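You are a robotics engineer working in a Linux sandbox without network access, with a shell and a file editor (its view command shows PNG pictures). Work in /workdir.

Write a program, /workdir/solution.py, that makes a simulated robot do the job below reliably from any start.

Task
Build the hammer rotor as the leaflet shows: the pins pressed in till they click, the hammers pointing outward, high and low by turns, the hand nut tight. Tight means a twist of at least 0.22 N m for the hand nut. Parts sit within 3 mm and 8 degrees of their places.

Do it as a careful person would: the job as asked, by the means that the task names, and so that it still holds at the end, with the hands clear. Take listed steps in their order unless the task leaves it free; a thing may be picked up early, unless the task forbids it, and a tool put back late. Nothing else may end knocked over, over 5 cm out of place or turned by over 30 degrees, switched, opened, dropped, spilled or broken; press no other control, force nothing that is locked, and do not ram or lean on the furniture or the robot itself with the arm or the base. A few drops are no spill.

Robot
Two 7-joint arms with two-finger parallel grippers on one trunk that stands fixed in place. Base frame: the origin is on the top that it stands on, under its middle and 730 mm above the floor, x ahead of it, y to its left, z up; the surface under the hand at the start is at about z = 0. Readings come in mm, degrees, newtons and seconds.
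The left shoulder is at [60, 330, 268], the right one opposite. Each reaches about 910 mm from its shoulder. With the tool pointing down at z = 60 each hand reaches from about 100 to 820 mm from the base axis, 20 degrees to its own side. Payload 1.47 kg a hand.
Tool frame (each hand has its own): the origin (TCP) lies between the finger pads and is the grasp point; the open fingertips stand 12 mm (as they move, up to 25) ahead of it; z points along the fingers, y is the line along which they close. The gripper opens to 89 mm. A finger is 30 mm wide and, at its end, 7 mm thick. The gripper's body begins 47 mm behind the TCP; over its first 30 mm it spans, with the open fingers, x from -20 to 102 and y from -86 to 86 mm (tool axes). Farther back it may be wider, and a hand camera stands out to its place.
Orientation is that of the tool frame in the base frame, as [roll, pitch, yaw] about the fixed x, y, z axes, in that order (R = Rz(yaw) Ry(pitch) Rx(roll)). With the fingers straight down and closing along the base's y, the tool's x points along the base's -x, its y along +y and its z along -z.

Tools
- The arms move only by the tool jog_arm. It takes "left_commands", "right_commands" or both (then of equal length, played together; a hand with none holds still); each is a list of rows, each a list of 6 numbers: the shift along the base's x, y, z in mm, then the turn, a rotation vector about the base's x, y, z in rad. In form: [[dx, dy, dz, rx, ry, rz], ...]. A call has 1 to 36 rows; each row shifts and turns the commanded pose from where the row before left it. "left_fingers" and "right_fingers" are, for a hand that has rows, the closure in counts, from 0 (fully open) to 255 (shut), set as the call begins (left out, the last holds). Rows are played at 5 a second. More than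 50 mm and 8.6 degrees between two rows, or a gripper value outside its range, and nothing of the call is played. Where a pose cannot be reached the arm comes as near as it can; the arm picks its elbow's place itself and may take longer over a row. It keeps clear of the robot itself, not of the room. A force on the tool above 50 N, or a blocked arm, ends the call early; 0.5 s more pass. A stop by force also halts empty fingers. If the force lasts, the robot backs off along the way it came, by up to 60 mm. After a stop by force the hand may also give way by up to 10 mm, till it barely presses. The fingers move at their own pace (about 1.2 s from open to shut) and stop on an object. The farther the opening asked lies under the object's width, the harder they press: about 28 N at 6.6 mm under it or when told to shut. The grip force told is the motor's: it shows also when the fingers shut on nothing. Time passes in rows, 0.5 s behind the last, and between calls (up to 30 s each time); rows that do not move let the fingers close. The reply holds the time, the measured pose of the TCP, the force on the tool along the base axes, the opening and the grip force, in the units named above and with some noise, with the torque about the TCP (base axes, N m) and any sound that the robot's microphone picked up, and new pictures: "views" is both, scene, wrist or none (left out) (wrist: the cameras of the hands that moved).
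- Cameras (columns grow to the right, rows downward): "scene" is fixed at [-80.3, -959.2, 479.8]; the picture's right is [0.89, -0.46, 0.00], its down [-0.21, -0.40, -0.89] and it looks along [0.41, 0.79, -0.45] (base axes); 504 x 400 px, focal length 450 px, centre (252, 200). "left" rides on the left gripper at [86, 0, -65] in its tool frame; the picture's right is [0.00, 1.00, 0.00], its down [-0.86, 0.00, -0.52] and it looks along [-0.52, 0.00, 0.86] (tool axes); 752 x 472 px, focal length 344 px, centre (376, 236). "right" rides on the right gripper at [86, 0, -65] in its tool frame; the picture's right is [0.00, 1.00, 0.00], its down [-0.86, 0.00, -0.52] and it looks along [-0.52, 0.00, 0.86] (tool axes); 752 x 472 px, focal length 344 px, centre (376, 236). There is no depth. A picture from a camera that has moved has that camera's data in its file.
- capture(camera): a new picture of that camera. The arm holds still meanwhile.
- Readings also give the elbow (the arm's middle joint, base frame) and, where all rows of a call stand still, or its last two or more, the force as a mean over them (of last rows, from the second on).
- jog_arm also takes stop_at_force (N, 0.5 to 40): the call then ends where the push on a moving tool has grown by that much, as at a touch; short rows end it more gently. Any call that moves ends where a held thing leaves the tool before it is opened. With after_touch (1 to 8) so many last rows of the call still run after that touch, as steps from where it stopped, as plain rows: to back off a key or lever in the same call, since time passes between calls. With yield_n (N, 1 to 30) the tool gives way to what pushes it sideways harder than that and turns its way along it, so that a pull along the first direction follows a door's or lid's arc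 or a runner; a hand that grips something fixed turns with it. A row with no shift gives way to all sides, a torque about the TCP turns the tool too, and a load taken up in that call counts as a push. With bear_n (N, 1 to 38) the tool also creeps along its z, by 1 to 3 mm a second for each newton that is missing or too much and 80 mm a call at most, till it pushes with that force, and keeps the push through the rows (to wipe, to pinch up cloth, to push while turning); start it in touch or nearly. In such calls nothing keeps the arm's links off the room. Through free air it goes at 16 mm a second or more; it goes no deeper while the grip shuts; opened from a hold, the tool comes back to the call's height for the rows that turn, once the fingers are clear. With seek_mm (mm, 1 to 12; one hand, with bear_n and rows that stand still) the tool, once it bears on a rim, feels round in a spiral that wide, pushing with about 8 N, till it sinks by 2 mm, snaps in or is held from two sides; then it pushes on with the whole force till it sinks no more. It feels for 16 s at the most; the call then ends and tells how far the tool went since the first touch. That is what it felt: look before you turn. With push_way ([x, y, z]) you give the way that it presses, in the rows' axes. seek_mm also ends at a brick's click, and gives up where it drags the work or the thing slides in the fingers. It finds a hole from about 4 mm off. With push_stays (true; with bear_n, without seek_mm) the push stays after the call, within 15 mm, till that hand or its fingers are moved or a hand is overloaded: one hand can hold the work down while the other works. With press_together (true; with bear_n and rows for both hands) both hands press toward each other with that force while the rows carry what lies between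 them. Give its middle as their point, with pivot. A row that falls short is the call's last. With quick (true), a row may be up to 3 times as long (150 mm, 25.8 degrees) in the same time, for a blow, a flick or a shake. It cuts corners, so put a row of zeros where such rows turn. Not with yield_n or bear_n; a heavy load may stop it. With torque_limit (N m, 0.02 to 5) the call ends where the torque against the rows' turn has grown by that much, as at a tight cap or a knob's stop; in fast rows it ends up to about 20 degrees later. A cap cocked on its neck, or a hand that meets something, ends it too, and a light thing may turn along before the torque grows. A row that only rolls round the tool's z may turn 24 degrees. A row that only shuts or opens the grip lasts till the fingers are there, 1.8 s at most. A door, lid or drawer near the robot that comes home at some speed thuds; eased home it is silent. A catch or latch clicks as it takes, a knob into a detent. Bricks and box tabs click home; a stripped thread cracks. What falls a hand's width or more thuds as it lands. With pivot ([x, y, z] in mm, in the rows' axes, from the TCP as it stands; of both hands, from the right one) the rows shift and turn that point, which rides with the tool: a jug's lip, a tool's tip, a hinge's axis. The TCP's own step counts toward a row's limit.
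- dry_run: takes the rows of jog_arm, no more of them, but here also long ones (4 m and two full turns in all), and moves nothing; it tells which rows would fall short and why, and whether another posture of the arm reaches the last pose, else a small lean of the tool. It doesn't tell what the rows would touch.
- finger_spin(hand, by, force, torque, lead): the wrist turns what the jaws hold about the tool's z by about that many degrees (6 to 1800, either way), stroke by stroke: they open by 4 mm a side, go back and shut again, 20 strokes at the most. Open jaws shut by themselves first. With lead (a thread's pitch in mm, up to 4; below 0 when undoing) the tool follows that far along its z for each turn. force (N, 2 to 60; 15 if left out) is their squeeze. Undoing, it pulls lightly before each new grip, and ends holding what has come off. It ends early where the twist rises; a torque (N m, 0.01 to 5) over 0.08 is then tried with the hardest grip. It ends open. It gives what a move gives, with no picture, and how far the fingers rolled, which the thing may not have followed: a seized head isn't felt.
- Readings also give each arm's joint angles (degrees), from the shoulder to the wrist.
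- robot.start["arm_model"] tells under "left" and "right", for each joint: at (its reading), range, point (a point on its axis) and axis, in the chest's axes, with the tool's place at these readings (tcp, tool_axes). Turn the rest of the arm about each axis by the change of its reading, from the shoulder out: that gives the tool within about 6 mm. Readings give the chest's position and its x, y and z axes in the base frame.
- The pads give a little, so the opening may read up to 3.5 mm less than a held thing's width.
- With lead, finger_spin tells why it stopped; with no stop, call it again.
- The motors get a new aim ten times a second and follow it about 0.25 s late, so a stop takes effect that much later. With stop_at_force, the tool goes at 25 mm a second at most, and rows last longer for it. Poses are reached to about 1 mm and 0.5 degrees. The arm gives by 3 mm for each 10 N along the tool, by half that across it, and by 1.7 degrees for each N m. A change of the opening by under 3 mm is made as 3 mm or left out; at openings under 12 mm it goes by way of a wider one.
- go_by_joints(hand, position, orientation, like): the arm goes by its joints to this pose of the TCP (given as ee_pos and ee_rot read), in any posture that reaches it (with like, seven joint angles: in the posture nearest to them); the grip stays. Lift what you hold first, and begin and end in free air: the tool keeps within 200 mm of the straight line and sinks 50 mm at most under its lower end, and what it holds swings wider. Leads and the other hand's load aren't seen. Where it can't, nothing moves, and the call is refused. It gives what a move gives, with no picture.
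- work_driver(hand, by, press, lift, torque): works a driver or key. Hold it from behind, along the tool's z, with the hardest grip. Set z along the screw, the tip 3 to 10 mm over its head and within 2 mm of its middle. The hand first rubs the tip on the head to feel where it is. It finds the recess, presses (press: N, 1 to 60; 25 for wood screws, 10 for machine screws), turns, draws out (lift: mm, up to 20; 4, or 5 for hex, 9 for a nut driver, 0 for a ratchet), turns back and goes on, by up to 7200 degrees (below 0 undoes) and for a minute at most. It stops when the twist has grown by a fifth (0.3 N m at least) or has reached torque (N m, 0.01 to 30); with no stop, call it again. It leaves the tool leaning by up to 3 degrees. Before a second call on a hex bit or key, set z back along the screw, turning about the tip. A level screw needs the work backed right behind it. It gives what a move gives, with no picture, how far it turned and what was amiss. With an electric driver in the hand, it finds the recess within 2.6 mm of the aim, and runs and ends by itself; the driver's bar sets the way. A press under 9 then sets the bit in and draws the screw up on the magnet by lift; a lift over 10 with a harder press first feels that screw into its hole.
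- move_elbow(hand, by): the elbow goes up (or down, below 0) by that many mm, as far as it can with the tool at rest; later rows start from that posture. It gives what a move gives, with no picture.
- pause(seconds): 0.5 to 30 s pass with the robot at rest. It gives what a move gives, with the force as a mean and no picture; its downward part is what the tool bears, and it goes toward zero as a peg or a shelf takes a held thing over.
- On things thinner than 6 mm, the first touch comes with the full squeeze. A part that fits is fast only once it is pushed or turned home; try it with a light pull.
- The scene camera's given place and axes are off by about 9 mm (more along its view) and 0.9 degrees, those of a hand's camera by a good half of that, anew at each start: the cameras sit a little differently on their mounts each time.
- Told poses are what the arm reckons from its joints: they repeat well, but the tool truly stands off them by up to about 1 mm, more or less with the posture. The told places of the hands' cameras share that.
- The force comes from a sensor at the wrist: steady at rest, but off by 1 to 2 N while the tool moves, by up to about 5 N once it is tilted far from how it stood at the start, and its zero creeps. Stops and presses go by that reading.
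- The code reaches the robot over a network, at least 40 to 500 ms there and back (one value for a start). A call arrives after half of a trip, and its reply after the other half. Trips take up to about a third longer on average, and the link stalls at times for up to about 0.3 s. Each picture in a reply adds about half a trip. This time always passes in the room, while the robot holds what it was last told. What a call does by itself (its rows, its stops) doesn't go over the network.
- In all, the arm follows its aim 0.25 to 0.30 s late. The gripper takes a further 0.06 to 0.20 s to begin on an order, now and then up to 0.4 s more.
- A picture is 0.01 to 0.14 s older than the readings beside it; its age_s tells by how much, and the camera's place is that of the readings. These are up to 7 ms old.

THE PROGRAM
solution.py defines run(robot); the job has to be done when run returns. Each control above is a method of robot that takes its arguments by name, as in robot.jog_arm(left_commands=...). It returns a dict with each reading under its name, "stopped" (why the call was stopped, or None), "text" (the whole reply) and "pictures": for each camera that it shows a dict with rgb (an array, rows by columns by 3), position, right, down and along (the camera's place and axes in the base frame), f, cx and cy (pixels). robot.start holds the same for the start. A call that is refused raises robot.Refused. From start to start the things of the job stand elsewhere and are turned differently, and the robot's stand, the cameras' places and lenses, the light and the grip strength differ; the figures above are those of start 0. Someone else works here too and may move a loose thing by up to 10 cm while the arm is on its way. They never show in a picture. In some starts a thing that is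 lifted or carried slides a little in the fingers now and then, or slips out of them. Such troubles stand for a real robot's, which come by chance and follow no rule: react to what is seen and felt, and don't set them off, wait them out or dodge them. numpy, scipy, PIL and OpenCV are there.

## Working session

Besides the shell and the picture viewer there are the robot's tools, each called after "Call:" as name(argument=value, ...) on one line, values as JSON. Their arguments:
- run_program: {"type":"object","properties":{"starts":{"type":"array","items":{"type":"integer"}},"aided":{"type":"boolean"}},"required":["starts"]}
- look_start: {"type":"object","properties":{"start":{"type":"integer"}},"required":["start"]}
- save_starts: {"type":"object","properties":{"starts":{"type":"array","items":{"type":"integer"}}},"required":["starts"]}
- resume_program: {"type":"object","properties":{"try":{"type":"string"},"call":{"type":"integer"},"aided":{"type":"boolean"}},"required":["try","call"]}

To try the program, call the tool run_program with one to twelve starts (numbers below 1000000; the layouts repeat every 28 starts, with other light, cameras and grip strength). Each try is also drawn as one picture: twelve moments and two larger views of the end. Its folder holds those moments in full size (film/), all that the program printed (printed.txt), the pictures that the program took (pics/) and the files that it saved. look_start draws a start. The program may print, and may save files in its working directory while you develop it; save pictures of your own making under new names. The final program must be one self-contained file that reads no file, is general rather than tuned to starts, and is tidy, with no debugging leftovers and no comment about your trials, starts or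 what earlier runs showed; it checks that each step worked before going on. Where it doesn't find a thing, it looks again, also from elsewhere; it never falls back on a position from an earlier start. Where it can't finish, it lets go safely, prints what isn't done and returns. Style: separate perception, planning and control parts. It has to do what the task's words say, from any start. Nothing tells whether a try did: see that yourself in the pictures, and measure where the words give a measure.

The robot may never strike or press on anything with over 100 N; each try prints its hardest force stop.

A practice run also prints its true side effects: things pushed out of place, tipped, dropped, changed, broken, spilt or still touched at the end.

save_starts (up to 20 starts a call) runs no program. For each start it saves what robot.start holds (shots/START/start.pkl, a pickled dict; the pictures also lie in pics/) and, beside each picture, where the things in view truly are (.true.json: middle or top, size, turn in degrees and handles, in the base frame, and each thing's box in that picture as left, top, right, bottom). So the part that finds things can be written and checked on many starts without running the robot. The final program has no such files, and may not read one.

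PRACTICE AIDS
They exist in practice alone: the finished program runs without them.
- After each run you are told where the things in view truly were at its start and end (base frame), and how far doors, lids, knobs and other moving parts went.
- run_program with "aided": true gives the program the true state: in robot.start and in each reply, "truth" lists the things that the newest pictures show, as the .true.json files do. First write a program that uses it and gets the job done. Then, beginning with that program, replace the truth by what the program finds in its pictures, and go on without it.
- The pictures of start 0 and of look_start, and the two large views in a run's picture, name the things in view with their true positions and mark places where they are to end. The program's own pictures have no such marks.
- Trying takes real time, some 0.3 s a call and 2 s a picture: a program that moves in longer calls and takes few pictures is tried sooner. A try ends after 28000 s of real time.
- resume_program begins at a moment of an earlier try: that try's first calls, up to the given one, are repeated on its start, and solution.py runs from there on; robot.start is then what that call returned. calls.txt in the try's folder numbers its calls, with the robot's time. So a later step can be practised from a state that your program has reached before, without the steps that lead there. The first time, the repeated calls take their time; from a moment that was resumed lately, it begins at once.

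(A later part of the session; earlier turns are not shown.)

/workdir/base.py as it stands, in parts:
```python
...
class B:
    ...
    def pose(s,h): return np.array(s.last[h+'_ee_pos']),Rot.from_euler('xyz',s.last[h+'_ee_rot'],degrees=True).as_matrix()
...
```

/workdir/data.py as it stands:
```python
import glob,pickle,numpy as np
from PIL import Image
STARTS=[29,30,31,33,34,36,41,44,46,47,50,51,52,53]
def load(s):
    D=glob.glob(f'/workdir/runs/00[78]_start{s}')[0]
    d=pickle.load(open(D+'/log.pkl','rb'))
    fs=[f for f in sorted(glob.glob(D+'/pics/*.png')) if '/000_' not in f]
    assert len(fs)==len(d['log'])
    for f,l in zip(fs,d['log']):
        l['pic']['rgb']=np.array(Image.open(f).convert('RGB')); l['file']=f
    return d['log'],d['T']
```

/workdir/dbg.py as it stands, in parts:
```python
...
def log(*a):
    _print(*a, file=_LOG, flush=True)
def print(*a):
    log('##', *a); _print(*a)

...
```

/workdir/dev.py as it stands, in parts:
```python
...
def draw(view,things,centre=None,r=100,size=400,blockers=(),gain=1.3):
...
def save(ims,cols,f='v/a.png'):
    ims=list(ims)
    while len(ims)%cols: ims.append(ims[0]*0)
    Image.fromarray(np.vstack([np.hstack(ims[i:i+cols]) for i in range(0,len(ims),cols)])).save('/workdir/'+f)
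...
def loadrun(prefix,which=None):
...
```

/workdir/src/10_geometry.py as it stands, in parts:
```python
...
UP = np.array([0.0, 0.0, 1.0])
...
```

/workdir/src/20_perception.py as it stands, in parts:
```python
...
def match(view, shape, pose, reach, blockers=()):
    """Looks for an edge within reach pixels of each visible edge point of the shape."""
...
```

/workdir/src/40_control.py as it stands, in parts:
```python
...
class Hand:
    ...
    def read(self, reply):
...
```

```bash
cd /workdir && ./lg 025_start218 | sed -n '/dropped pin 4/,$p' | grep -v -E "views: wrist|f255\} .* w 0.0" | head -70 | cut -c1-330
```

```text
## dropped pin 4 7 14 [470. 143. 188.] rotor [453. -28.   0.]
## pin 4: injected
== mark 150 recover wall450
163 t325 move_elbow {hand: left by: 217.89958886540512} [275.4 589.8 347.0] [180.0 -22.1 -0.1] F [-0.1 0.0 -0.2] T [0.01 -0.03 0.01] w 0.0 22.6 ez517  | 
186 t350 {left 14} [248.9 600.6 369.4] [-180.0 -0.1 55.1] F [-0.7 -0.3 0.1] T [0.05 -0.1 0.01] w 0.0 23.0 ez534  | 
187 t352 move_elbow {hand: right by: 92.88299710090126} [250.6 -600.8 370.1] [-179.9 -0.2 -54.8] F [-0.3 0.1 0.6] T [-0.02 -0.05 0.01] w 0.0 22.3 ez538  | 
  # track rotor [-0.1  0.4  0. ] [ 0.   0.  -0.1] q0.53 n1618 TRUE-est [-0.7 -0.9  0. ] y-120.0 T0
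  # find_rotor [-0.1  0.4  0. ] [ 0.   0.  -0.1] q0.53 n1618
  # parts hamme 232,-291,19 q0.57; hamme 235,-348,19 q0.57; hamme 238,-403,19 q0.55; hamme 241,-459,19 q0.53; hand  429,-436,16 q0.71; long  365,266,23 q0.87; long  408,348,23 q0.86; long  415,153,23 q0.86; long  309,399,10 T90 q0.67; pin 475,104,9 T82 q0.44; rotor 381,-237,19 T7 q0.57; short 245,344,13 q0.81; short 277,285,13 q
  # fixtures [(board [366.0 251.0 0.0] 0) (sockets [366.0 251.0 0.0] 0) (board [326.0 -370.0 0.0] 3) (rails [326.0 -370.0 0.0] 3) (pedestal [326.0 -370.0 0.0] 3) (leaflet [565.0 -58.0 0.0] 1)]
213 t410 {right 14} [250.4 -601.1 369.1] [-180.0 0.2 -55.1] F [-0.6 0.3 0.7] T [-0.05 -0.08 0.0] w 0.0 22.3 ez487  | 
215 t415 {left 17 f181} [468.4 120.1 104.5] [-179.9 0.0 -67.0] F [-0.3 0.1 -0.2] T [-0.01 -0.06 0.01] w 26.0 0.2 ez549  | 
  # plan pin 4 left [475. 104.   9.] T82 RESTAGE lean0 [18.27 -0.   25.8 ] cost5.4
  # track pin [-0.9 -1.3  0. ] [-0. -0. -0.] q0.56 n105 TRUE-est [1.2 0.3 0.2] y22.0 T97
217 t420 {left 18 stop_at_force: 6} [466.4 118.3 34.6] [-179.9 0.0 -67.0] F [-0.4 0.3 -0.3] T [-0.03 -0.06 0.01] w 26.0 0.0 ez532  | 
218 t421 {left 1 f255} [466.5 118.4 34.5] [-179.9 0.0 -67.0] F [-0.2 0.2 -0.2] T [-0.01 -0.04 0.02] w 10.1 27.5 ez532  | 
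219 t423 {left 4} [466.6 118.1 65.3] [-179.9 0.0 -67.0] F [-0.5 -0.1 -0.7] T [0.02 -0.08 0.01] w 10.1 28.2 ez542  | 
221 t426 {left 12} [274.4 68.6 59.8] [-179.7 -5.2 -75.0] F [-0.4 0.0 -0.4] T [0.03 -0.05 0.02] w 10.1 28.0 ez565  | 
222 t430 {left 15 stop_at_force: 4} [275.2 68.3 28.7] [-179.6 -5.5 -74.9] F [0.3 0.8 2.4] T [-0.12 -0.09 0.05] w 10.1 27.7 ez561  | 
223 t431 {left 1 f197} [274.9 68.5 27.0] [-180.0 -5.2 -74.9] F [-0.5 0.0 -0.3] T [0.0 -0.08 0.02] w 20.4 0.1 ez561  | 
224 t432 {left 3} [274.2 72.3 67.3] [-180.0 -5.3 -74.9] F [-0.3 -0.1 -0.3] T [0.02 -0.05 0.01] w 20.8 0.0 ez566  | 
== mark 224 set down wall622
226 t438 {left 19} [248.3 600.5 369.5] [179.9 0.3 54.9] F [-0.4 -0.1 -0.5] T [0.01 -0.07 0.02] w 20.4 0.0 ez533  | 
228 t443 {right 24 f181} [300.9 -25.0 78.9] [-179.5 -45.1 104.7] F [-0.8 0.2 0.9] T [-0.1 -0.1 -0.05] w 26.0 0.0 ez410  | 
  # plan pin 4 right [280.  50.   6.] T87 direct lean44 [ 3.47  0.   36.82] cost13.5
  # track pin [-3.4 -1.4  0. ] [ 0.   0.  -0.1] q0.53 n103 TRUE-est [ 0.5  0.6 -1.5] y15.0 T90
230 t448 move_elbow {hand: right by: 139.23579844358107} [300.8 -25.2 79.3] [-179.7 -45.1 104.9] F [-0.6 0.4 1.4] T [-0.16 -0.09 -0.03] w 26.0 0.1 ez545  | 
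232 t450 {right 6 f181} [297.0 -26.7 79.5] [-180.0 -45.0 105.1] F [-0.7 0.0 1.3] T [-0.13 -0.12 -0.05] w 26.0 0.0 ez551  | 
  # plan pin 4 right [276.  48.   6.] T87 direct lean45 [ 3.47  0.   36.82] cost13.5
  # track pin [0.2 0.3 0. ] [-0.  -0.   0.1] q0.46 n103 TRUE-est [ 0.4  0.3 -1.5] y15.0 T90
234 t455 {right 18 stop_at_force: 6} [283.8 21.7 30.9] [179.9 -45.0 105.1] F [-0.6 0.0 1.2] T [-0.11 -0.09 -0.04] w 26.0 0.0 ez494  | 
235 t457 {right 1 f255} [283.8 21.6 30.9] [179.9 -45.0 105.1] F [-0.7 0.0 1.1] T [-0.09 -0.09 -0.04] w 10.1 27.7 ez495  | 
236 t458 {right 4} [284.6 21.4 61.4] [179.9 -44.9 105.1] F [-0.7 0.3 1.0] T [-0.17 -0.1 -0.05] w 10.1 28.4 ez524  | 
== mark 236 holding pin 4 wall646
238 t464 {right 26} [500.9 -71.0 184.9] [179.9 47.8 -62.8] F [-0.7 0.0 0.6] T [-0.11 -0.12 -0.04] w 10.1 27.7 ez499  | 
  # load [0. 0. 0.] [0. 0. 0.] q0.52 n86 TRUE-est [-0.9  0.8  0. ] y-71.0 T3
  # track rotor [-0.4  0.6  0. ] [ 0.  0. -1.] q0.51 n439 TRUE-est [-0.3 -1.4  0. ] y-120.0 T0
240 t470 {right 20 stop_at_force: 6} [498.7 -70.5 84.1] [179.9 47.8 -63.5] F [-0.5 0.3 0.5] T [-0.12 -0.1 0.0] w 10.1 28.2 ez461  | 
241 t472 {right 10 stop_at_force: 7} [498.7 -70.4 79.9] [-179.9 48.2 -63.3] F [-0.5 0.4 1.1] T [-0.09 -0.1 -0.01] w 9.7 28.0 ez459 STOP | stopped in row 5 (right hand): asked force
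242 t473 {right 8 stop_at_force: 10} [499.1 -70.7 79.8] [179.7 48.0 -63.9] F [-0.3 0.2 1.3] T [-0.06 -0.08 -0.01] w 9.7 28.2 ez460 STOP | stopped in row 4 (right hand): asked force
243 t490 {right 2 bear_n: 8 seek_mm: 4 push_way: [0 0 -1]} [499.9 -75.8 75.2] [-179.2 48.0 -59.2] F [1.7 -0.2 9.3] T [0.07 -0.07 -0.04] w 9.7 28.2 ez457  | the right tool went since the first touch: [0.3 -4.8 -4.1]
  # lowered True [ 0.3 -4.3  3.3] entry 8.0
244 t494 {right 14 bear_n: 9 push_way: [0 0 -1]} [499.2 -75.8 74.7] [-179.5 48.2 -59.6] F [1.3 0.2 7.7] T [0.08 -0.1 -0.06] w 10.1 28.1 ez459  | 
245 t497 {right 14 bear_n: 12 push_way: [0 0 -1]} [500.3 -75.6 73.6] [-179.3 48.2 -59.6] F [1.0 -0.4 11.4] T [0.15 -0.01 -0.04] w 9.7 28.4 ez461  | 
246 t500 {right 14 bear_n: 15 push_way: [0 0 -1]} [501.1 -76.3 72.0] [-179.3 48.5 -59.5] F [1.1 -0.9 14.5] T [0.25 0.03 -0.08] w 9.7 27.9 ez461  | 
247 t503 {right 1 f198} [501.1 -76.9 71.7] [-179.3 48.5 -59.5] F [-0.7 0.1 1.0] T [-0.1 -0.12 -0.03] w 19.5 0.1 ez462  | 
248 t504 {right 5} [519.6 -120.1 109.8] [179.9 47.5 -59.6] F [-0.7 0.1 0.7] T [-0.07 -0.1 -0.03] w 19.5 0.1 ez470  | 
  # track rotor [-0.6  0.3  0. ] [0.  0.  0.1] q0.51 n465 TRUE-est [ 0.3 -1.7  0. ] y-120.0 T0
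  # seated pin -90 [0.4 0.5 0.8] [-0.3 -0.1  0. ] q0.25 n78
  # track rotor [ 1.1 -0.5  0. ] [0.  0.  0.8] q0.57 n1615 TRUE-est [-0.8 -1.2  0. ] y-120.0 T0
  # find_rotor [ 1.1 -0.5  0. ] [0.  0.  0.8] q0.57 n1615
  # seated pin -90 [-0.2  3.3 -0.2] [ 3.3 -0.8  0. ] q0.11 n206
## pin 4: it is not to be seen on its seat
== mark 258 recover wall740
277 t554 move_elbow {hand: right by: 86.03044924747934} [274.7 -330.4 347.7] [180.0 -22.2 0.0] F [-0.1 0.2 0.9] T [0.0 0.03 -0.04] w 0.0 23.1 ez303  | right hand out of reach approached as far as the arm can: row 1
281 t559 move_elbow {hand: right by: 234.33235587830427} [444.8 -260.2 347.6] [-179.9 -21.8 -0.2] F [-0.7 0.3 1.0] T [-0.02 -0.03 -0.03] w 0.0 22.1 ez526  | 
285 dry_run {right 6} right hand would fall short: row 4 5 (row 4: joint 1 at its end (1 is at the shoulder); short by 9.0 mm and 7.0 degrees; another posture of the arm reaches the last pose)
286 t563 {right 1} [597.3 -116.1 369.8] [180.0 0.1 -60.1] F [-0.6 0.2 0.7] T [-0.03 -0.09 0.01] w 0.0 22.9 ez496  | 
287 t568 go_by_joints {hand: right} [249.4 -600.6 369.6] [-179.9 0.1 -55.1] F [-0.5 0.4 0.9] T [-0.06 -0.06 0.01] w 0.0 22.7 ez552  | 
297 t582 move_elbow {hand: right by: 67.47703831716501} [234.7 -90.4 347.4] [179.9 -21.8 0.1] F [-0.5 0.1 0.7] T [0.0 -0.02 -0.03] w 0.0 22.4 ez500  | 
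299 t585 {right 14} [248.2 -601.6 369.2] [179.9 0.1 -55.0] F [-0.3 0.5 0.6] T [-0.08 -0.04 0.01] w 0.0 22.9 ez475  | 
303 t590 move_elbow {hand: left by: 66.2194104879801} [274.5 589.6 346.5] [-179.7 -21.7 -0.4] F [-0.2 -0.2 -0.3] T [0.03 -0.05 0.02] w 0.0 22.4 ez518  | 
  # track rotor [ 0.  -0.4  0. ] [0.  0.  0.2] q0.55 n1652 TRUE-est [-0.9 -0.9  0. ] y-120.0 T0
  # find_rotor [ 0.  -0.4  0. ] [0.  0.  0.2] q0.55 n1652
  # parts hamme 232,-291,19 q0.57; hamme 235,-348,19 q0.54; hamme 241,-459,19 q0.53; hamme 238,-404,19 q0.46; hand  429,-436,16 q0.70; long  408,348,23 q0.84; long  365,267,23 q0.84; long  415,153,23 q0.82; long  309,399,10 T90 q0.68; pin 556,-58,5 T90 q0.43; rotor 381,-237,19 T7 q0.55; short 277,286,13 q0.80; short 245,345,13 q
  # fixtures [(board [366.0 252.0 0.0] 0) (sockets [366.0 252.0 0.0] 0) (board [326.0 -371.0 0.0] 3) (rails [326.0 -371.0 0.0] 3) (pedestal [326.0 -371.0 0.0] 3) (leaflet [564.0 -49.0 0.0] 1)]
## pin 4: no pin can be reached
== mark 324 recover wall906
337 t664 move_elbow {hand: left by: 109.0537103809952} [274.1 589.4 347.6] [-179.9 -21.8 -0.1] F [-0.8 0.0 -0.2] T [0.01 -0.12 0.02] w 0.0 23.3 ez520  | 
360 t691 {left 14} [248.2 600.5 370.4] [179.9 0.2 55.1] F [-0.4 0.0 -0.2] T [0.0 -0.07 0.02] w 0.0 23.0 ez536  | 
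```

```bash
cd /workdir && ./lg 025_start217 | sed -n '/dropped washer/,/done washer/p' | grep -v -E "views: wrist|f255\} .* w 0.0|fixtures" | head -70 | cut -c1-300
```

```text
## dropped washer 6 13 [418. -28. 146.] rotor [436. 174.   0.]
## washer: injected
== mark 380 recover wall1317
399 t926 move_elbow {hand: left by: 86.05454238000982} [274.5 330.1 347.4] [180.0 -22.0 0.1] F [-1.4 0.1 0.6] T [-0.02 -0.15 -0.01] w 0.0 19.6 ez303  | left hand out of reach approached as far as the arm can: row 1 stops so far: 1 the hardest at 50 N
403 t932 move_elbow {hand: left by: 235.35225563983755} [444.8 260.5 346.9] [-180.0 -21.8 0.1] F [-1.2 0.2 0.4] T [-0.05 -0.14 -0.01] w 0.0 19.9 ez525  | stops so far: 1 the hardest at 50 N
407 dry_run {left 6} left hand would fall short: row 4 5 (row 4: joint 1 at its end (1 is at the shoulder); short by 9.0 mm and 7.0 degrees; another posture of the arm reaches the last pose)
408 t938 {left 1} [597.1 114.8 370.1] [-180.0 0.2 60.0] F [-1.2 0.2 1.2] T [-0.05 -0.18 0.0] w 0.0 19.4 ez494  | stops so far: 1 the hardest at 50 N
409 t943 go_by_joints {hand: left} [249.0 600.6 369.7] [-179.8 -0.1 54.9] F [-1.3 0.3 1.0] T [-0.07 -0.18 0.0] w 0.0 19.6 ez550  | stops so far: 1 the hardest at 50 N
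419 t959 move_elbow {hand: left by: 66.54559032476493} [234.2 90.1 347.9] [-179.9 -21.8 -0.1] F [-1.3 -0.1 0.6] T [-0.01 -0.14 0.01] w 0.0 19.3 ez500  | stops so far: 1 the hardest at 50 N
421 t964 {left 14} [248.3 598.6 369.1] [-179.9 0.0 55.0] F [-1.4 0.5 1.1] T [-0.09 -0.2 -0.01] w 0.0 20.0 ez476  | stops so far: 1 the hardest at 50 N
  # track rotor [0.9 0.3 0. ] [ 0.   0.  -0.2] q0.58 n1750 TRUE-est [ 0.9 -0.1  0. ] y99.0 T0
  # find_rotor [0.9 0.3 0. ] [ 0.   0.  -0.2] q0.58 n1750
  # parts hand  520,-261,16 q0.84; washe 425,23,2 q0.77;
446 t1026 move_elbow {hand: right by: 79.7697550729788} [234.5 -90.1 347.5] [-179.8 -22.0 -0.2] F [-0.6 0.0 -0.2] T [-0.01 -0.09 -0.01] w 0.0 22.6 ez498  | stops so far: 1 the hardest at 50 N
448 t1030 {right 14} [249.5 -600.9 369.0] [179.9 0.1 -55.0] F [-0.7 0.4 0.1] T [-0.05 -0.1 0.0] w 0.0 22.0 ez480  | stops so far: 1 the hardest at 50 N
449 t1032 move_elbow {hand: left by: 64.56312630401527} [248.7 598.2 369.4] [-179.9 0.1 55.0] F [-1.5 0.4 1.2] T [-0.09 -0.21 -0.01] w 0.0 19.5 ez537  | stops so far: 1 the hardest at 50 N
451 t1037 {left 18 f112} [424.9 22.7 96.6] [-179.8 0.1 -44.1] F [-1.4 0.2 1.3] T [-0.06 -0.2 -0.01] w 49.5 0.0 ez543  | stops so far: 1 the hardest at 50 N
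  # plan washer left [425.  23.   2.] T0 direct lean0 [ 0.   0.  23.9] cost3.9
  # track washer [ 0.3 -0.1  0. ] [0. 0. 0.] q0.80 n76 TRUE-est [ 0.8 -0.1 -0. ] y-80.0 T0
453 t1043 {left 18 stop_at_force: 6} [424.8 22.6 26.5] [-179.8 0.0 -44.1] F [-1.6 0.4 1.4] T [-0.09 -0.22 -0.02] w 49.5 0.0 ez522  | stops so far: 1 the hardest at 50 N
455 t1047 {left 1 f113} [424.7 22.7 26.3] [-179.8 0.0 -44.1] F [-1.5 0.4 1.4] T [-0.09 -0.21 -0.02] w 49.5 0.0 ez522  | stops so far: 1 the hardest at 50 N
456 t1048 {left 3} [424.3 22.9 96.5] [-179.8 0.0 -44.0] F [-1.5 0.5 1.2] T [-0.1 -0.22 -0.02] w 49.5 0.0 ez543  | stops so far: 1 the hardest at 50 N
## washer: the fingers closed to 0 mm instead of 34 mm
== mark 456 recover wall1497
457 t1051 {left 10 stop_at_force: 15} [424.6 22.8 143.6] [-179.8 0.0 -44.1] F [-1.7 0.5 1.3] T [-0.1 -0.24 -0.01] w 49.5 0.0 ez552  | stops so far: 1 the hardest at 50 N
470 t1076 move_elbow {hand: left by: 138.4364971732033} [275.7 589.9 346.7] [-180.0 -21.9 0.2] F [-1.4 -0.3 0.8] T [0.0 -0.15 0.0] w 0.0 21.1 ez517  | stops so far: 1 the hardest at 50 N
493 t1109 {left 14} [248.8 600.7 369.7] [179.8 0.2 55.0] F [-1.4 0.1 1.2] T [-0.05 -0.21 -0.02] w 0.0 20.9 ez532  | stops so far: 1 the hardest at 50 N
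494 t1111 move_elbow {hand: right by: 61.5635025243256} [250.0 -600.4 369.1] [179.8 0.1 -54.8] F [-0.7 0.0 0.2] T [0.02 -0.13 0.0] w 0.0 22.2 ez536  | stops so far: 1 the hardest at 50 N
498 t1116 move_elbow {hand: right by: 60.03014402680367} [275.0 -589.8 346.8] [179.8 -21.8 0.1] F [-0.2 0.1 0.2] T [-0.01 -0.01 -0.02] w 0.0 22.2 ez517  | stops so far: 1 the hardest at 50 N
  # track rotor [ 0.1 -0.2  0. ] [ 0.   0.  -0.2] q0.58 n1705 TRUE-est [0.8 0.1 0. ] y99.0 T0
  # find_rotor [ 0.1 -0.2  0. ] [ 0.   0.  -0.2] q0.58 n1705
  # parts hand  520,-261,16 q0.71; washe 465,58,2 q0.78;
521 t1180 {right 14} [248.7 -600.2 369.7] [179.8 0.3 -54.7] F [-0.6 0.1 0.6] T [0.0 -0.09 0.01] w 0.0 22.3 ez533  | stops so far: 1 the hardest at 50 N
523 t1184 {left 17 f112} [465.0 56.6 95.5] [-180.0 0.2 -51.3] F [-1.2 0.5 1.6] T [-0.09 -0.18 0.0] w 50.1 0.1 ez539  | stops so far: 1 the hardest at 50 N
  # plan washer left [465.  58.   2.] T0 direct lean0 [ 0.   0.  23.9] cost3.9
  # track washer [0.6 0.  0. ] [-0.  0. -0.] q0.82 n76 TRUE-est [ 0.9  0.1 -0. ] y-84.0 T0
525 t1190 {left 18 stop_at_force: 6} [464.9 56.6 25.4] [-180.0 0.2 -51.3] F [-1.0 0.2 1.7] T [-0.06 -0.15 0.0] w 50.1 0.2 ez517  | stops so far: 1 the hardest at 50 N
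526 t1192 {left 1 f255} [465.2 56.5 26.1] [-180.0 0.1 -51.3] F [-4.4 0.5 9.3] T [0.01 -0.27 0.05] w 32.4 26.2 ez517  | stops so far: 1 the hardest at 50 N
527 t1193 {left 4} [465.1 56.8 44.5] [-179.9 0.0 -51.3] F [-0.8 0.2 1.9] T [-0.05 -0.11 -0.01] w 0.0 22.1 ez524 STOP | stops so far: 1 the hardest at 50 N stopped in row 3 (left hand): the held thing left the tool; the commanded pose is now the measured one
## washer: the washer did not come up in the fingers
== mark 527 recover wall1690
528 t1198 {left 21 stop_at_force: 15} [464.9 57.0 145.6] [-180.0 0.1 -51.3] F [-1.0 0.1 1.2] T [-0.04 -0.14 -0.01] w 0.0 21.7 ez549  | stops so far: 1 the hardest at 50 N
541 t1222 move_elbow {hand: left by: 155.47172590864568} [275.9 590.4 347.8] [-180.0 -22.0 -0.2] F [-1.1 0.1 1.2] T [-0.04 -0.08 -0.02] w 0.0 22.1 ez519  | stops so far: 1 the hardest at 50 N
564 t1254 {left 14} [248.4 601.3 370.1] [179.9 -0.1 55.2] F [-1.0 0.2 1.5] T [-0.07 -0.13 -0.01] w 0.0 21.8 ez533  | stops so far: 1 the hardest at 50 N
568 t1260 move_elbow {hand: right by: 69.71063789674253} [274.8 -589.1 347.3] [179.8 -21.9 0.4] F [-0.5 0.1 0.1] T [0.0 -0.06 -0.01] w 0.0 22.2 ez517  | stops so far: 1 the hardest at 50 N
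  # track rotor [-0.1  0.1  0. ] [0.  0.  0.3] q0.57 n1681 TRUE-est [ 0.9 -0.   0. ] y99.0 T0
  # find_rotor [-0.1  0.   0. ] [  -0.    -0.  -179.7] q0.59 n1679
  # parts hand  520,-261,16 q0.84; washe 477,62,2 q0.78;
591 t1318 {right 14} [248.4 -600.9 369.9] [-179.9 0.0 -55.0] F [-0.9 0.1 0.6] T [0.0 -0.13 0.01] w 0.0 22.8 ez532  | stops so far: 1 the hardest at 50 N
593 t1322 {left 17 f112} [476.5 61.6 95.8] [180.0 -0.2 -44.9] F [-1.4 0.3 1.2] T [-0.07 -0.19 0.0] w 49.2 0.0 ez537  | stops so far: 1 the hardest at 50 N
  # plan washer left [477.  62.   2.] T0 direct lean0 [ 0.   0.  23.9] cost3.9
  # track washer [0.5 0.1 0. ] [-0. -0.  0.] q0.81 n76 TRUE-est [1.5 0.3 0. ] y-82.0 T0
595 t1328 {left 18 stop_at_force: 6} [476.9 62.4 25.9] [180.0 -0.2 -44.9] F [-0.9 0.3 1.4] T [-0.07 -0.12 -0.01] w 49.2 0.1 ez516  | stops so far: 1 the hardest at 50 N
596 t1330 {left 1 f255} [476.8 62.6 26.0] [180.0 -0.2 -44.9] F [-1.1 0.2 2.2] T [-0.08 -0.12 -0.01] w 33.6 27.6 ez516  | stops so far: 1 the hardest at 50 N
597 t1330 {left 4} [476.9 62.4 27.7] [-179.9 -0.2 -44.8] F [-0.9 0.5 1.9] T [-0.07 -0.16 0.0] w 0.0 22.6 ez516 STOP | stops so far: 1 the hardest at 50 N stopped in row 1 (left hand): the held thing left the tool; the commanded pose is now the measured one
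## washer: the washer did not come up in the fingers
== mark 597 recover wall1870
598 t1336 {left 24 stop_at_force: 15} [476.6 62.4 145.2] [-179.9 -0.2 -44.9] F [-1.2 0.3 1.3] T [-0.07 -0.16 -0.02] w 0.0 22.1 ez547  | stops so far: 1 the hardest at 50 N
611 t1360 move_elbow {hand: left by: 147.32292303813801} [274.6 589.2 346.8] [179.9 -22.0 0.2] F [-1.0 -0.2 0.8] T [0.01 -0.07 0.0] w 0.0 22.3 ez518  | stops so far: 1 the hardest at 50 N
634 t1394 {left 14} [248.6 601.5 369.3] [-179.9 0.1 55.1] F [-1.2 0.2 1.4] T [-0.05 -0.16 -0.02] w 0.0 22.1 ez534  | stops so far: 1 the hardest at 50 N
638 t1400 move_elbow {hand: right by: 70.15161169742669} [274.3 -589.9 347.6] [179.8 -21.9 0.2] F [-0.6 -0.1 0.3] T [0.0 -0.07 0.0] w 0.0 22.7 ez516  | stops so far: 1 the hardest at 50 N
  # track rotor [-0.1 -0.2  0. ] [ 0.   0.  -0.1] q0.61 n1836 TRUE-est [1.1 0.3 0. ] y99.0 T0
  # find_rotor [-0.1 -0.1  0. ] [  -0.    -0.  -179.9] q0.62 n1822
  # parts hand  520,-261,16 q0.85; washe 492,68,2 q0.79;
661 t1462 {right 14} [249.8 -601.7 369.9] [179.8 0.0 -55.1] F [-0.6 0.4 0.4] T [-0.04 -0.08 0.01] w 0.0 22.8 ez534  | stops so far: 1 the hardest at 50 N
663 t1466 {left 17 f112} [491.8 67.8 95.6] [180.0 0.3 -46.3] F [-1.1 0.3 1.2] T [-0.04 -0.15 -0.01] w 50.1 0.0 ez533  | stops so far: 1 the hardest at 50 N
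  # plan washer left [492.  68.   2.] T0 direct lean0 [ 0.   0.  23.9] cost3.9
  # track washer [ 0.7 -0.   0. ] [-0. -0. -0.] q0.79 n76 TRUE-est [0.5 0.6 0. ] y-83.0 T0
665 t1472 {left 18 stop_at_force: 6} [491.6 68.6 24.7] [180.0 0.3 -46.2] F [-1.1 0.1 1.0] T [-0.03 -0.16 0.0] w 50.1 0.1 ez510  | stops so far: 1 the hardest at 50 N
666 t1474 {left 1 f255} [491.7 68.5 24.9] [-179.9 0.3 -46.2] F [-1.1 0.1 1.3] T [-0.04 -0.15 0.0] w 33.6 28.0 ez510  | stops so far: 1 the hardest at 50 N
```

```bash
cd /workdir && cat > drops.py <<'E'
import re,glob,sys
import numpy as np
for f in sorted(glob.glob('runs/02[0-9]*/log.txt')+glob.glob('runs/0[3-9]*/log.txt')):
    L=open(f).read().split('\n'); lab=None; t0=0
    import pickle,os
    try: R=pickle.load(open(os.path.dirname(f)+'/rec.pkl','rb'))['rec']
    except Exception: continue
    for i,l in enumerate(L):
        m=re.match(r'  # plan (.*?) (left|right)',l)
        if m: lab=m[1]
        if 'left the tool' in l and not l.startswith('##'):
            n=int(l.split()[0]); p=np.array(eval(re.search(r'\} (\[.*?\])',l)[1]))
            r=[r for r in R if r['n']<=n and r['state']['rotor']]
            if not r: continue
            c=np.array(r[-1]['state']['rotor'][1])
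            print(f[5:17],n,lab,re.search(r'row \d+',l)[0],'of',re.search(r"commands': (\d+)",l)[1],'z',p[2],'d rotor %.0f'%np.linalg.norm((p-c)[:2]))
E
python3 drops.py; ./lg 025_start217 | grep -m1 -B6 -A3 "hardest at 50" | cut -c1-400; grep -h "move_elbow" runs/02[45]*/log.txt | grep -c .;  grep "move_elbow" runs/02[45]*/log.txt | grep "out of reach" | cut -c1-200 | head -20
```

```text
020_start59/ 140 hammer 3 row 7 of 9 z 146.7 d rotor 215
021_start117 214 hammer 2 row 5 of 15 z 147.6 d rotor 161
021_start117 481 hand nut row 9 of 16 z 289.6 d rotor 188
021_start118 448 hand nut row 7 of 14 z 281.0 d rotor 220
021_start120 521 upper spacer 3 row 1 of 17 z 70.5 d rotor 273
021_start120 660 hand nut row 7 of 14 z 150.3 d rotor 244
021_start120 780 hand nut row 3 of 12 z 250.7 d rotor 153
021_start120 860 hand nut row 4 of 20 z 154.7 d rotor 7
021_start123 199 lower spacer 3 row 10 of 13 z 159.2 d rotor 74
021_start123 322 hammer 3 row 6 of 13 z 148.0 d rotor 325
021_start123 452 upper spacer 1 row 5 of 10 z 147.5 d rotor 210
021_start123 572 washer row 12 of 14 z 146.9 d rotor 68
021_start131 479 hammer 3 row 4 of 4 z 70.9 d rotor 384
021_start137 203 lower spacer 3 row 14 of 22 z 159.6 d rotor 126
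024_start142 115 pin 2 row 5 of 22 z 187.6 d rotor 277
024_start152 130 pin 3 row 9 of 14 z 188.3 d rotor 157
024_start152 330 hammer 3 row 4 of 4 z 71.6 d rotor 405
024_start152 490 upper spacer 3 row 5 of 15 z 148.2 d rotor 282
024_start153 191 lower spacer 4 row 9 of 18 z 147.5 d rotor 301
024_start153 466 rotor disc row 7 of 11 z 157.5 d rotor 122
024_start156 200 lower spacer 3 row 4 of 20 z 158.1 d rotor 322
024_start156 457 rotor disc row 5 of 11 z 156.9 d rotor 216
024_start158 315 upper spacer 4 row 10 of 15 z 149.8 d rotor 170
024_start165 269 lower spacer 3 row 4 of 24 z 159.1 d rotor 327
024_start165 371 hammer 4 row 5 of 14 z 148.0 d rotor 245
025_start197 186 lower spacer 4 row 12 of 20 z 147.3 d rotor 122
025_start197 555 upper spacer 1 row 4 of 4 z 57.3 d rotor 190
025_start199 340 hammer 3 row 4 of 30 z 148.4 d rotor 356
025_start199 872 upper spacer 4 row 5 of 13 z 159.9 d rotor 269
025_start201 514 upper spacer 3 row 8 of 12 z 148.8 d rotor 147
025_start201 617 rotor disc row 1 of 1 z 81.0 d rotor 157
025_start217 527 washer row 3 of 4 z 44.5 d rotor 120
025_start217 597 washer row 1 of 4 z 27.7 d rotor 118
025_start222 171 lower spacer 2 row 7 of 21 z 147.7 d rotor 195
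025_start222 548 upper spacer 3 row 9 of 13 z 147.6 d rotor 159
025_start222 835 hand nut row 4 of 4 z 66.9 d rotor 344
025_start223 182 pin 2 row 17 of 25 z 187.8 d rotor 150
025_start223 270 pin 3 row 6 of 10 z 147.0 d rotor 167
025_start223 621 upper spacer 1 row 11 of 11 z 149.5 d rotor 154
025_start223 738 washer row 4 of 11 z 145.4 d rotor 260
025_start223 901 hand nut row 1 of 15 z 65.2 d rotor 210
== mark 165 holding lower spacer 2 wall627
167 t382 {right 10} [430.8 214.6 148.2] [-179.9 -0.1 78.2] F [-0.3 -0.4 -0.2] T [0.06 -0.04 0.01] w 18.9 28.0 ez433  | 
168 t383 {right 1 views: wrist} [430.5 214.9 148.0] [-179.9 -0.1 78.2] F [-0.1 -0.3 -0.4] T [0.05 -0.01 0.01] w 18.9 27.9 ez433  | 
  # load [0. 0. 0.] [0. 0. 0.] q0.67 n65 TRUE-est [-0.4 -0.6  0.5] y114.0 T0
  # track rotor [1.2 0.8 0. ] [0.  0.  0.4] q0.66 n393 TRUE-est [ 0.2 -0.4  0. ] y99.0 T0
169 t386 {right 9 stop_at_force: 6} [431.1 215.6 106.5] [-179.9 -0.1 78.2] F [0.1 -0.2 -0.2] T [0.03 0.02 0.0] w 18.9 28.1 ez423  | 
170 t393 {right 31 stop_at_force: 7} [431.5 216.5 44.3] [-179.9 -0.1 78.2] F [-0.3 -0.7 0.2] T [0.11 -0.04 0.01] w 18.9 27.9 ez400 STOP | stops so far: 1 the hardest at 50 N stopped in row 30 (right hand): the force on the tool passed its limit at 50 N (the readings are from after the stop); the commanded pose is now the measured one
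  # lowered True [-0.2  0.2 -0.2] entry 58.0
171 t394 {right 1 f170} [431.6 216.8 44.7] [-179.9 -0.1 78.2] F [0.0 -0.4 0.0] T [0.06 0.01 0.0] w 29.1 0.1 ez401  | stops so far: 1 the hardest at 50 N
172 t397 {right 7} [431.9 216.5 140.0] [-179.9 -0.1 78.3] F [-0.1 -0.2 -0.2] T [0.03 0.0 0.0] w 29.1 0.1 ez432  | stops so far: 1 the hardest at 50 N
373
runs/024_start156/log.txt:493 t1020 cpu113 move_elbow {'hand': 'left', 'by': 125.21991079643442} [247.8, 601.2, 369.8] [180.0, 0.0, 54.9] F [0.9, -0.4, -0.6] T [0.05, 0.13, -0.02] w 30.1 0.0 q [-175, 
runs/024_start156/log.txt:497 t1025 cpu113 move_elbow {'hand': 'left', 'by': 158.4957841026403} [274.5, 590.6, 347.7] [-179.9, -21.8, -0.2] F [1.1, -1.7, -0.6] T [0.25, 0.12, 0.09] w 0.0 22.8 q [-174,
runs/025_start160/log.txt:554 t1164 cpu124 move_elbow {'hand': 'right', 'by': 210.00907361472832} [274.0, -589.9, 347.4] [-179.9, -22.0, 0.1] F [0.8, 0.7, 0.6] T [-0.09, 0.1, -0.02] w 0.0 18.4 q [-175
runs/025_start160/log.txt:604 t1249 cpu143 move_elbow {'hand': 'right', 'by': 215.352570142633} [249.1, -599.6, 369.8] [179.8, -0.1, -55.1] F [0.1, 0.4, 0.4] T [-0.05, -0.02, 0.03] w 0.0 17.5 q [-175,
runs/025_start160/log.txt:641 t1319 cpu147 move_elbow {'hand': 'right', 'by': 195.8817483764252} [274.8, -590.4, 347.1] [-179.8, -21.8, -0.1] F [0.9, 0.7, 0.5] T [-0.09, 0.12, -0.01] w 0.0 17.6 q [-17
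runs/025_start160/log.txt:732 t1471 cpu169 move_elbow {'hand': 'right', 'by': 214.21270762763834} [250.0, -599.3, 370.4] [179.7, 0.4, -55.2] F [0.1, 0.4, 0.5] T [-0.05, -0.03, 0.03] w 0.0 18.1 q [-171
runs/025_start160/log.txt:736 t1476 cpu170 move_elbow {'hand': 'right', 'by': 157.89203109850223} [275.6, -589.2, 348.3] [-180.0, -21.8, -0.4] F [1.0, 0.7, 0.8] T [-0.08, 0.14, -0.01] w 0.0 17.7 q [-1
runs/025_start217/log.txt:399 t926 cpu113 move_elbow {'hand': 'left', 'by': 86.05454238000982} [274.5, 330.1, 347.4] [180.0, -22.0, 0.1] F [-1.4, 0.1, 0.6] T [-0.02, -0.15, -0.01] w 0.0 19.6 q [88, 93
runs/025_start218/log.txt:277 t554 cpu110 move_elbow {'hand': 'right', 'by': 86.03044924747934} [274.7, -330.4, 347.7] [180.0, -22.2, 0.0] F [-0.1, 0.2, 0.9] T [0.0, 0.03, -0.04] w 0.0 23.1 q [88, 93,
runs/025_start219/log.txt:527 t1036 cpu172 move_elbow {'hand': 'left', 'by': 83.22711073880077} [273.8, 330.5, 347.4] [179.9, -22.1, 0.1] F [-0.3, -1.9, 0.6] T [0.25, -0.03, 0.12] w 0.0 22.9 q [89, 92
runs/025_start220/log.txt:451 t1019 cpu110 move_elbow {'hand': 'right', 'by': 75.99916485278834} [249.2, -601.1, 369.0] [-179.8, 0.3, -55.0] F [0.6, -0.1, 0.4] T [0.01, 0.09, 0.0] w 29.1 0.1 q [-175, 
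runs/025_start220/log.txt:455 t1025 cpu110 move_elbow {'hand': 'right', 'by': 157.07744161364644} [274.6, -590.2, 346.8] [179.9, -21.8, 0.0] F [0.3, 0.0, -0.1] T [-0.01, 0.04, 0.0] w 0.0 20.7 q [-175,
runs/025_start220/log.txt:621 t1376 cpu183 move_elbow {'hand': 'right', 'by': 224.67960038852152} [274.7, -589.1, 347.0] [179.9, -21.9, 0.0] F [0.3, -0.2, -0.1] T [0.02, 0.04, 0.01] w 0.0 21.1 q [-175
runs/025_start220/log.txt:696 t1522 cpu230 move_elbow {'hand': 'right', 'by': 212.79919138821197} [250.8, -599.9, 369.7] [-180.0, 0.2, -54.9] F [0.5, 0.5, 0.0] T [-0.08, 0.06, 0.0] w 0.0 21.6 q [-174,
runs/025_start220/log.txt:700 t1528 cpu230 move_elbow {'hand': 'right', 'by': 130.9951263688365} [204.4, -707.1, 368.2] [179.9, -4.9, 19.8] F [0.4, 0.6, 0.3] T [-0.1, 0.05, -0.01] w 0.0 20.9 q [-173, 
runs/025_start222/log.txt:585 t1152 cpu164 move_elbow {'hand': 'left', 'by': 133.3557928194108} [249.9, 599.2, 370.1] [-179.9, 0.1, 55.2] F [-0.1, -0.2, -0.3] T [0.02, -0.03, 0.0] w 29.9 0.0 q [-175, 
runs/025_start222/log.txt:589 t1157 cpu164 move_elbow {'hand': 'left', 'by': 157.22667897134102} [274.7, 588.8, 347.6] [-179.9, -21.9, 0.3] F [0.2, -0.4, -0.3] T [0.04, 0.0, 0.03] w 0.0 22.6 q [-175, 
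runs/025_start222/log.txt:687 t1337 cpu193 move_elbow {'hand': 'left', 'by': 65.51282022407634} [248.4, 600.6, 369.3] [179.9, 0.1, 54.8] F [-0.1, -0.1, -0.5] T [0.02, -0.04, 0.0] w 29.3 0.0 q [-172, 4
runs/025_start222/log.txt:691 t1342 cpu193 move_elbow {'hand': 'left', 'by': 154.55909237472645} [274.9, 590.2, 347.0] [179.9, -21.9, -0.1] F [0.1, 0.1, -0.4] T [-0.01, -0.02, 0.0] w 0.0 20.5 q [-175,
runs/025_start222/log.txt:774 t1493 cpu228 move_elbow {'hand': 'left', 'by': 214.55678562581397} [249.3, 599.1, 369.6] [-179.9, 0.1, 55.2] F [0.0, 0.2, -0.7] T [-0.03, -0.02, 0.0] w 0.0 20.7 q [-171, 
```

```bash
cd /workdir && cat > elb.py <<'E'
import re,sys,glob
f=glob.glob(f'runs/{sys.argv[1]}*/log.txt')[0]; a,b=map(int,sys.argv[2:4])
for l in open(f):
    m=re.match(r"(\d+) t\d+ cpu\d+ (\w+) (\{.*?\}) (\[.*?\]) (\[.*?\]).* q (\[.*?\]) (ez\d+)",l)
    if m and a<=int(m[1])<=b and 'wrist' not in l: print(m[1],m[2][:4],m[3][2:3],[round(x) for x in eval(m[4])],[round(x) for x in eval(m[5])][1:],m[6],m[7])
E
python3 elb.py 025_start217 366 421; python3 - <<'E'
import re,glob
import numpy as np
for f in sorted(glob.glob('/workdir/runs/02[45]*/log.txt')):
    e=np.array([int(x) for x in re.findall(r' ez(\d+)',open(f).read())]); print(f[14:26],e.min(),(e<400).sum(),end='; ')
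E
python3 - <<'E'
import pickle
R=pickle.load(open('/workdir/runs/025_start217/rec.pkl','rb'))
print(R['start']['arm_model']['left']['range'])
E
```

```text
367 jog_ l [438, 173, 149] [0, 23] [96, -17, -72, 136, -21, 52, 62] ez553
368 jog_ l [437, 174, 105] [0, 23] [111, -9, -89, 139, -14, 42, 56] ez557
369 jog_ l [437, 174, 105] [0, 23] [111, -9, -89, 139, -14, 42, 56] ez557
370 jog_ l [438, 174, 140] [0, 23] [97, -15, -73, 137, -19, 49, 60] ez555
373 jog_ l [400, -230, 108] [0, -56] [82, 49, -36, 72, 28, 67, -11] ez427
375 jog_ l [400, -230, 38] [0, -56] [80, 54, -32, 75, 30, 59, -12] ez403
376 jog_ l [400, -230, 38] [0, -56] [80, 54, -32, 75, 30, 59, -12] ez403
377 jog_ l [399, -230, 68] [0, -56] [80, 52, -33, 74, 29, 62, -12] ez415
379 jog_ l [414, -69, 145] [0, -48] [91, 24, -47, 109, 21, 57, -14] ez520
380 jog_ l [425, 53, 146] [0, -42] [92, 7, -55, 127, 8, 50, -11] ez556
382 jog_ l [366, 30, 215] [0, -160] [102, -12, -55, 126, -12, 61, -106] ez561
385 jog_ l [475, 10, 215] [0, -40] [92, 21, -62, 105, 20, 66, -16] ez533
388 jog_ l [438, 115, 215] [0, 80] [122, 34, -104, 123, 36, 70, 82] ez517
391 jog_ l [276, 590, 347] [-22, 0] [95, 39, -165, 134, 31, 79, -77] ez527
394 jog_ l [445, 520, 347] [-22, 0] [94, 35, -139, 125, 41, 71, -58] ez531
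397 jog_ l [274, 330, 347] [-22, 0] [88, 93, -163, 145, 46, 120, -66] ez303
399 move h [274, 330, 347] [-22, 0] [88, 93, -163, 145, 46, 120, -66] ez303
401 jog_ l [444, 260, 348] [-22, 0] [81, 93, -143, 128, 74, 118, -47] ez295
403 move h [445, 260, 347] [-22, 0] [158, 39, -154, 135, 18, 60, -4] ez525
405 jog_ l [597, 115, 374] [0, 60] [168, -34, -120, 59, -30, 100, 97] ez494
408 jog_ l [597, 115, 370] [0, 60] [167, -34, -120, 61, -29, 99, 97] ez494
409 go_b h [249, 601, 370] [0, 55] [-56, -28, 1, 120, 0, 88, -1] ez550
411 jog_ l [575, 80, 347] [-22, 90] [-117, -49, 110, 49, 25, 109, 100] ez446
414 jog_ l [435, 60, 348] [-22, 0] [-18, -29, 49, 121, 12, 59, 26] ez541
417 jog_ l [234, 90, 347] [-22, 0] [6, -64, 36, 138, 21, 79, 30] ez436
419 move h [234, 90, 348] [-22, 0] [40, -48, 19, 139, -4, 75, 55] ez500
421 jog_ l [248, 599, 369] [0, 55] [23, -53, -44, 117, -35, 103, 39] ez476
024_start142 387 13; 024_start150 386 4; 024_start152 317 21; 024_start153 339 18; 024_start154 365 14; 024_start155 388 4; 024_start156 290 22; 024_start157 364 9; 024_start158 341 15; 024_start159 312 31; 024_start160 378 10; 024_start165 259 64; 025_start160 214 61; 025_start196 362 60; 025_start197 335 40; 025_start199 262 50; 025_start200 312 58; 025_start201 286 53; 025_start217 294 58; 025_start218 296 39; 025_start219 269 30; 025_start220 296 76; 025_start222 326 56; 025_start223 262 61; [[-175.0, 175.0], [-116.0, 118.0], [-175.0, 175.0], [-3.0, 181.0], [-175.0, 175.0], [-95.0, 178.0], [-175.0, 175.0]]
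```

```bash
cd /workdir && cat > t33.py <<'E'
from dev import *
import pickle
ims=[]
for run in sys.argv[1:]:
    run,_,k=run.partition(':')
    R=pickle.load(open(glob.glob(f'runs/{run}*')[0]+'/rec.pkl','rb'))['rec']
    d=int(k) if k else [r['n'] for r in R if r['tag']=='recover'][-7]
    ns=[r['n'] for r in R if r['tag']=='view' and r['n']>d][:3]
    V=loadrun(run,ns); print(run,d,ns)
    for v in V.values(): ims.append(draw(v,[],v.rotor.pose.p+40*UP,150,400))
    print([ (t['name'],t['centre'],t.get('yaw'),t.get('tilt')) for t in v.truth if (t.get('tilt') or 0)>12])
save(ims,3)
E
python3 t33.py 025_start220 025_start200 025_start199
```

```text
025_start220 608 [611, 614, 617]
[('long spacer', [318.0, -128.0, 33.0], 145.0, 180), ('short spacer', [393.0, -90.0, 62.0], 46.0, 173), ('long spacer', [337.0, -71.0, 54.0], 62.0, 178), ('rotor disc', [372.0, -173.0, 55.0], -44.0, 64)]
025_start200 510 [513, 516, 519]
[('long spacer', [443.0, -127.0, 52.0], -35.0, 176), ('rotor disc', [428.0, -150.0, 55.0], -55.0, 66)]
025_start199 489 [492, 495, 498]
[('long spacer', [330.0, -56.0, 54.0], 28.0, 178), ('short spacer', [209.0, 324.0, 10.0], 59.0, 37), ('long spacer', [420.0, -59.0, 18.0], 112.0, 138)]
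```

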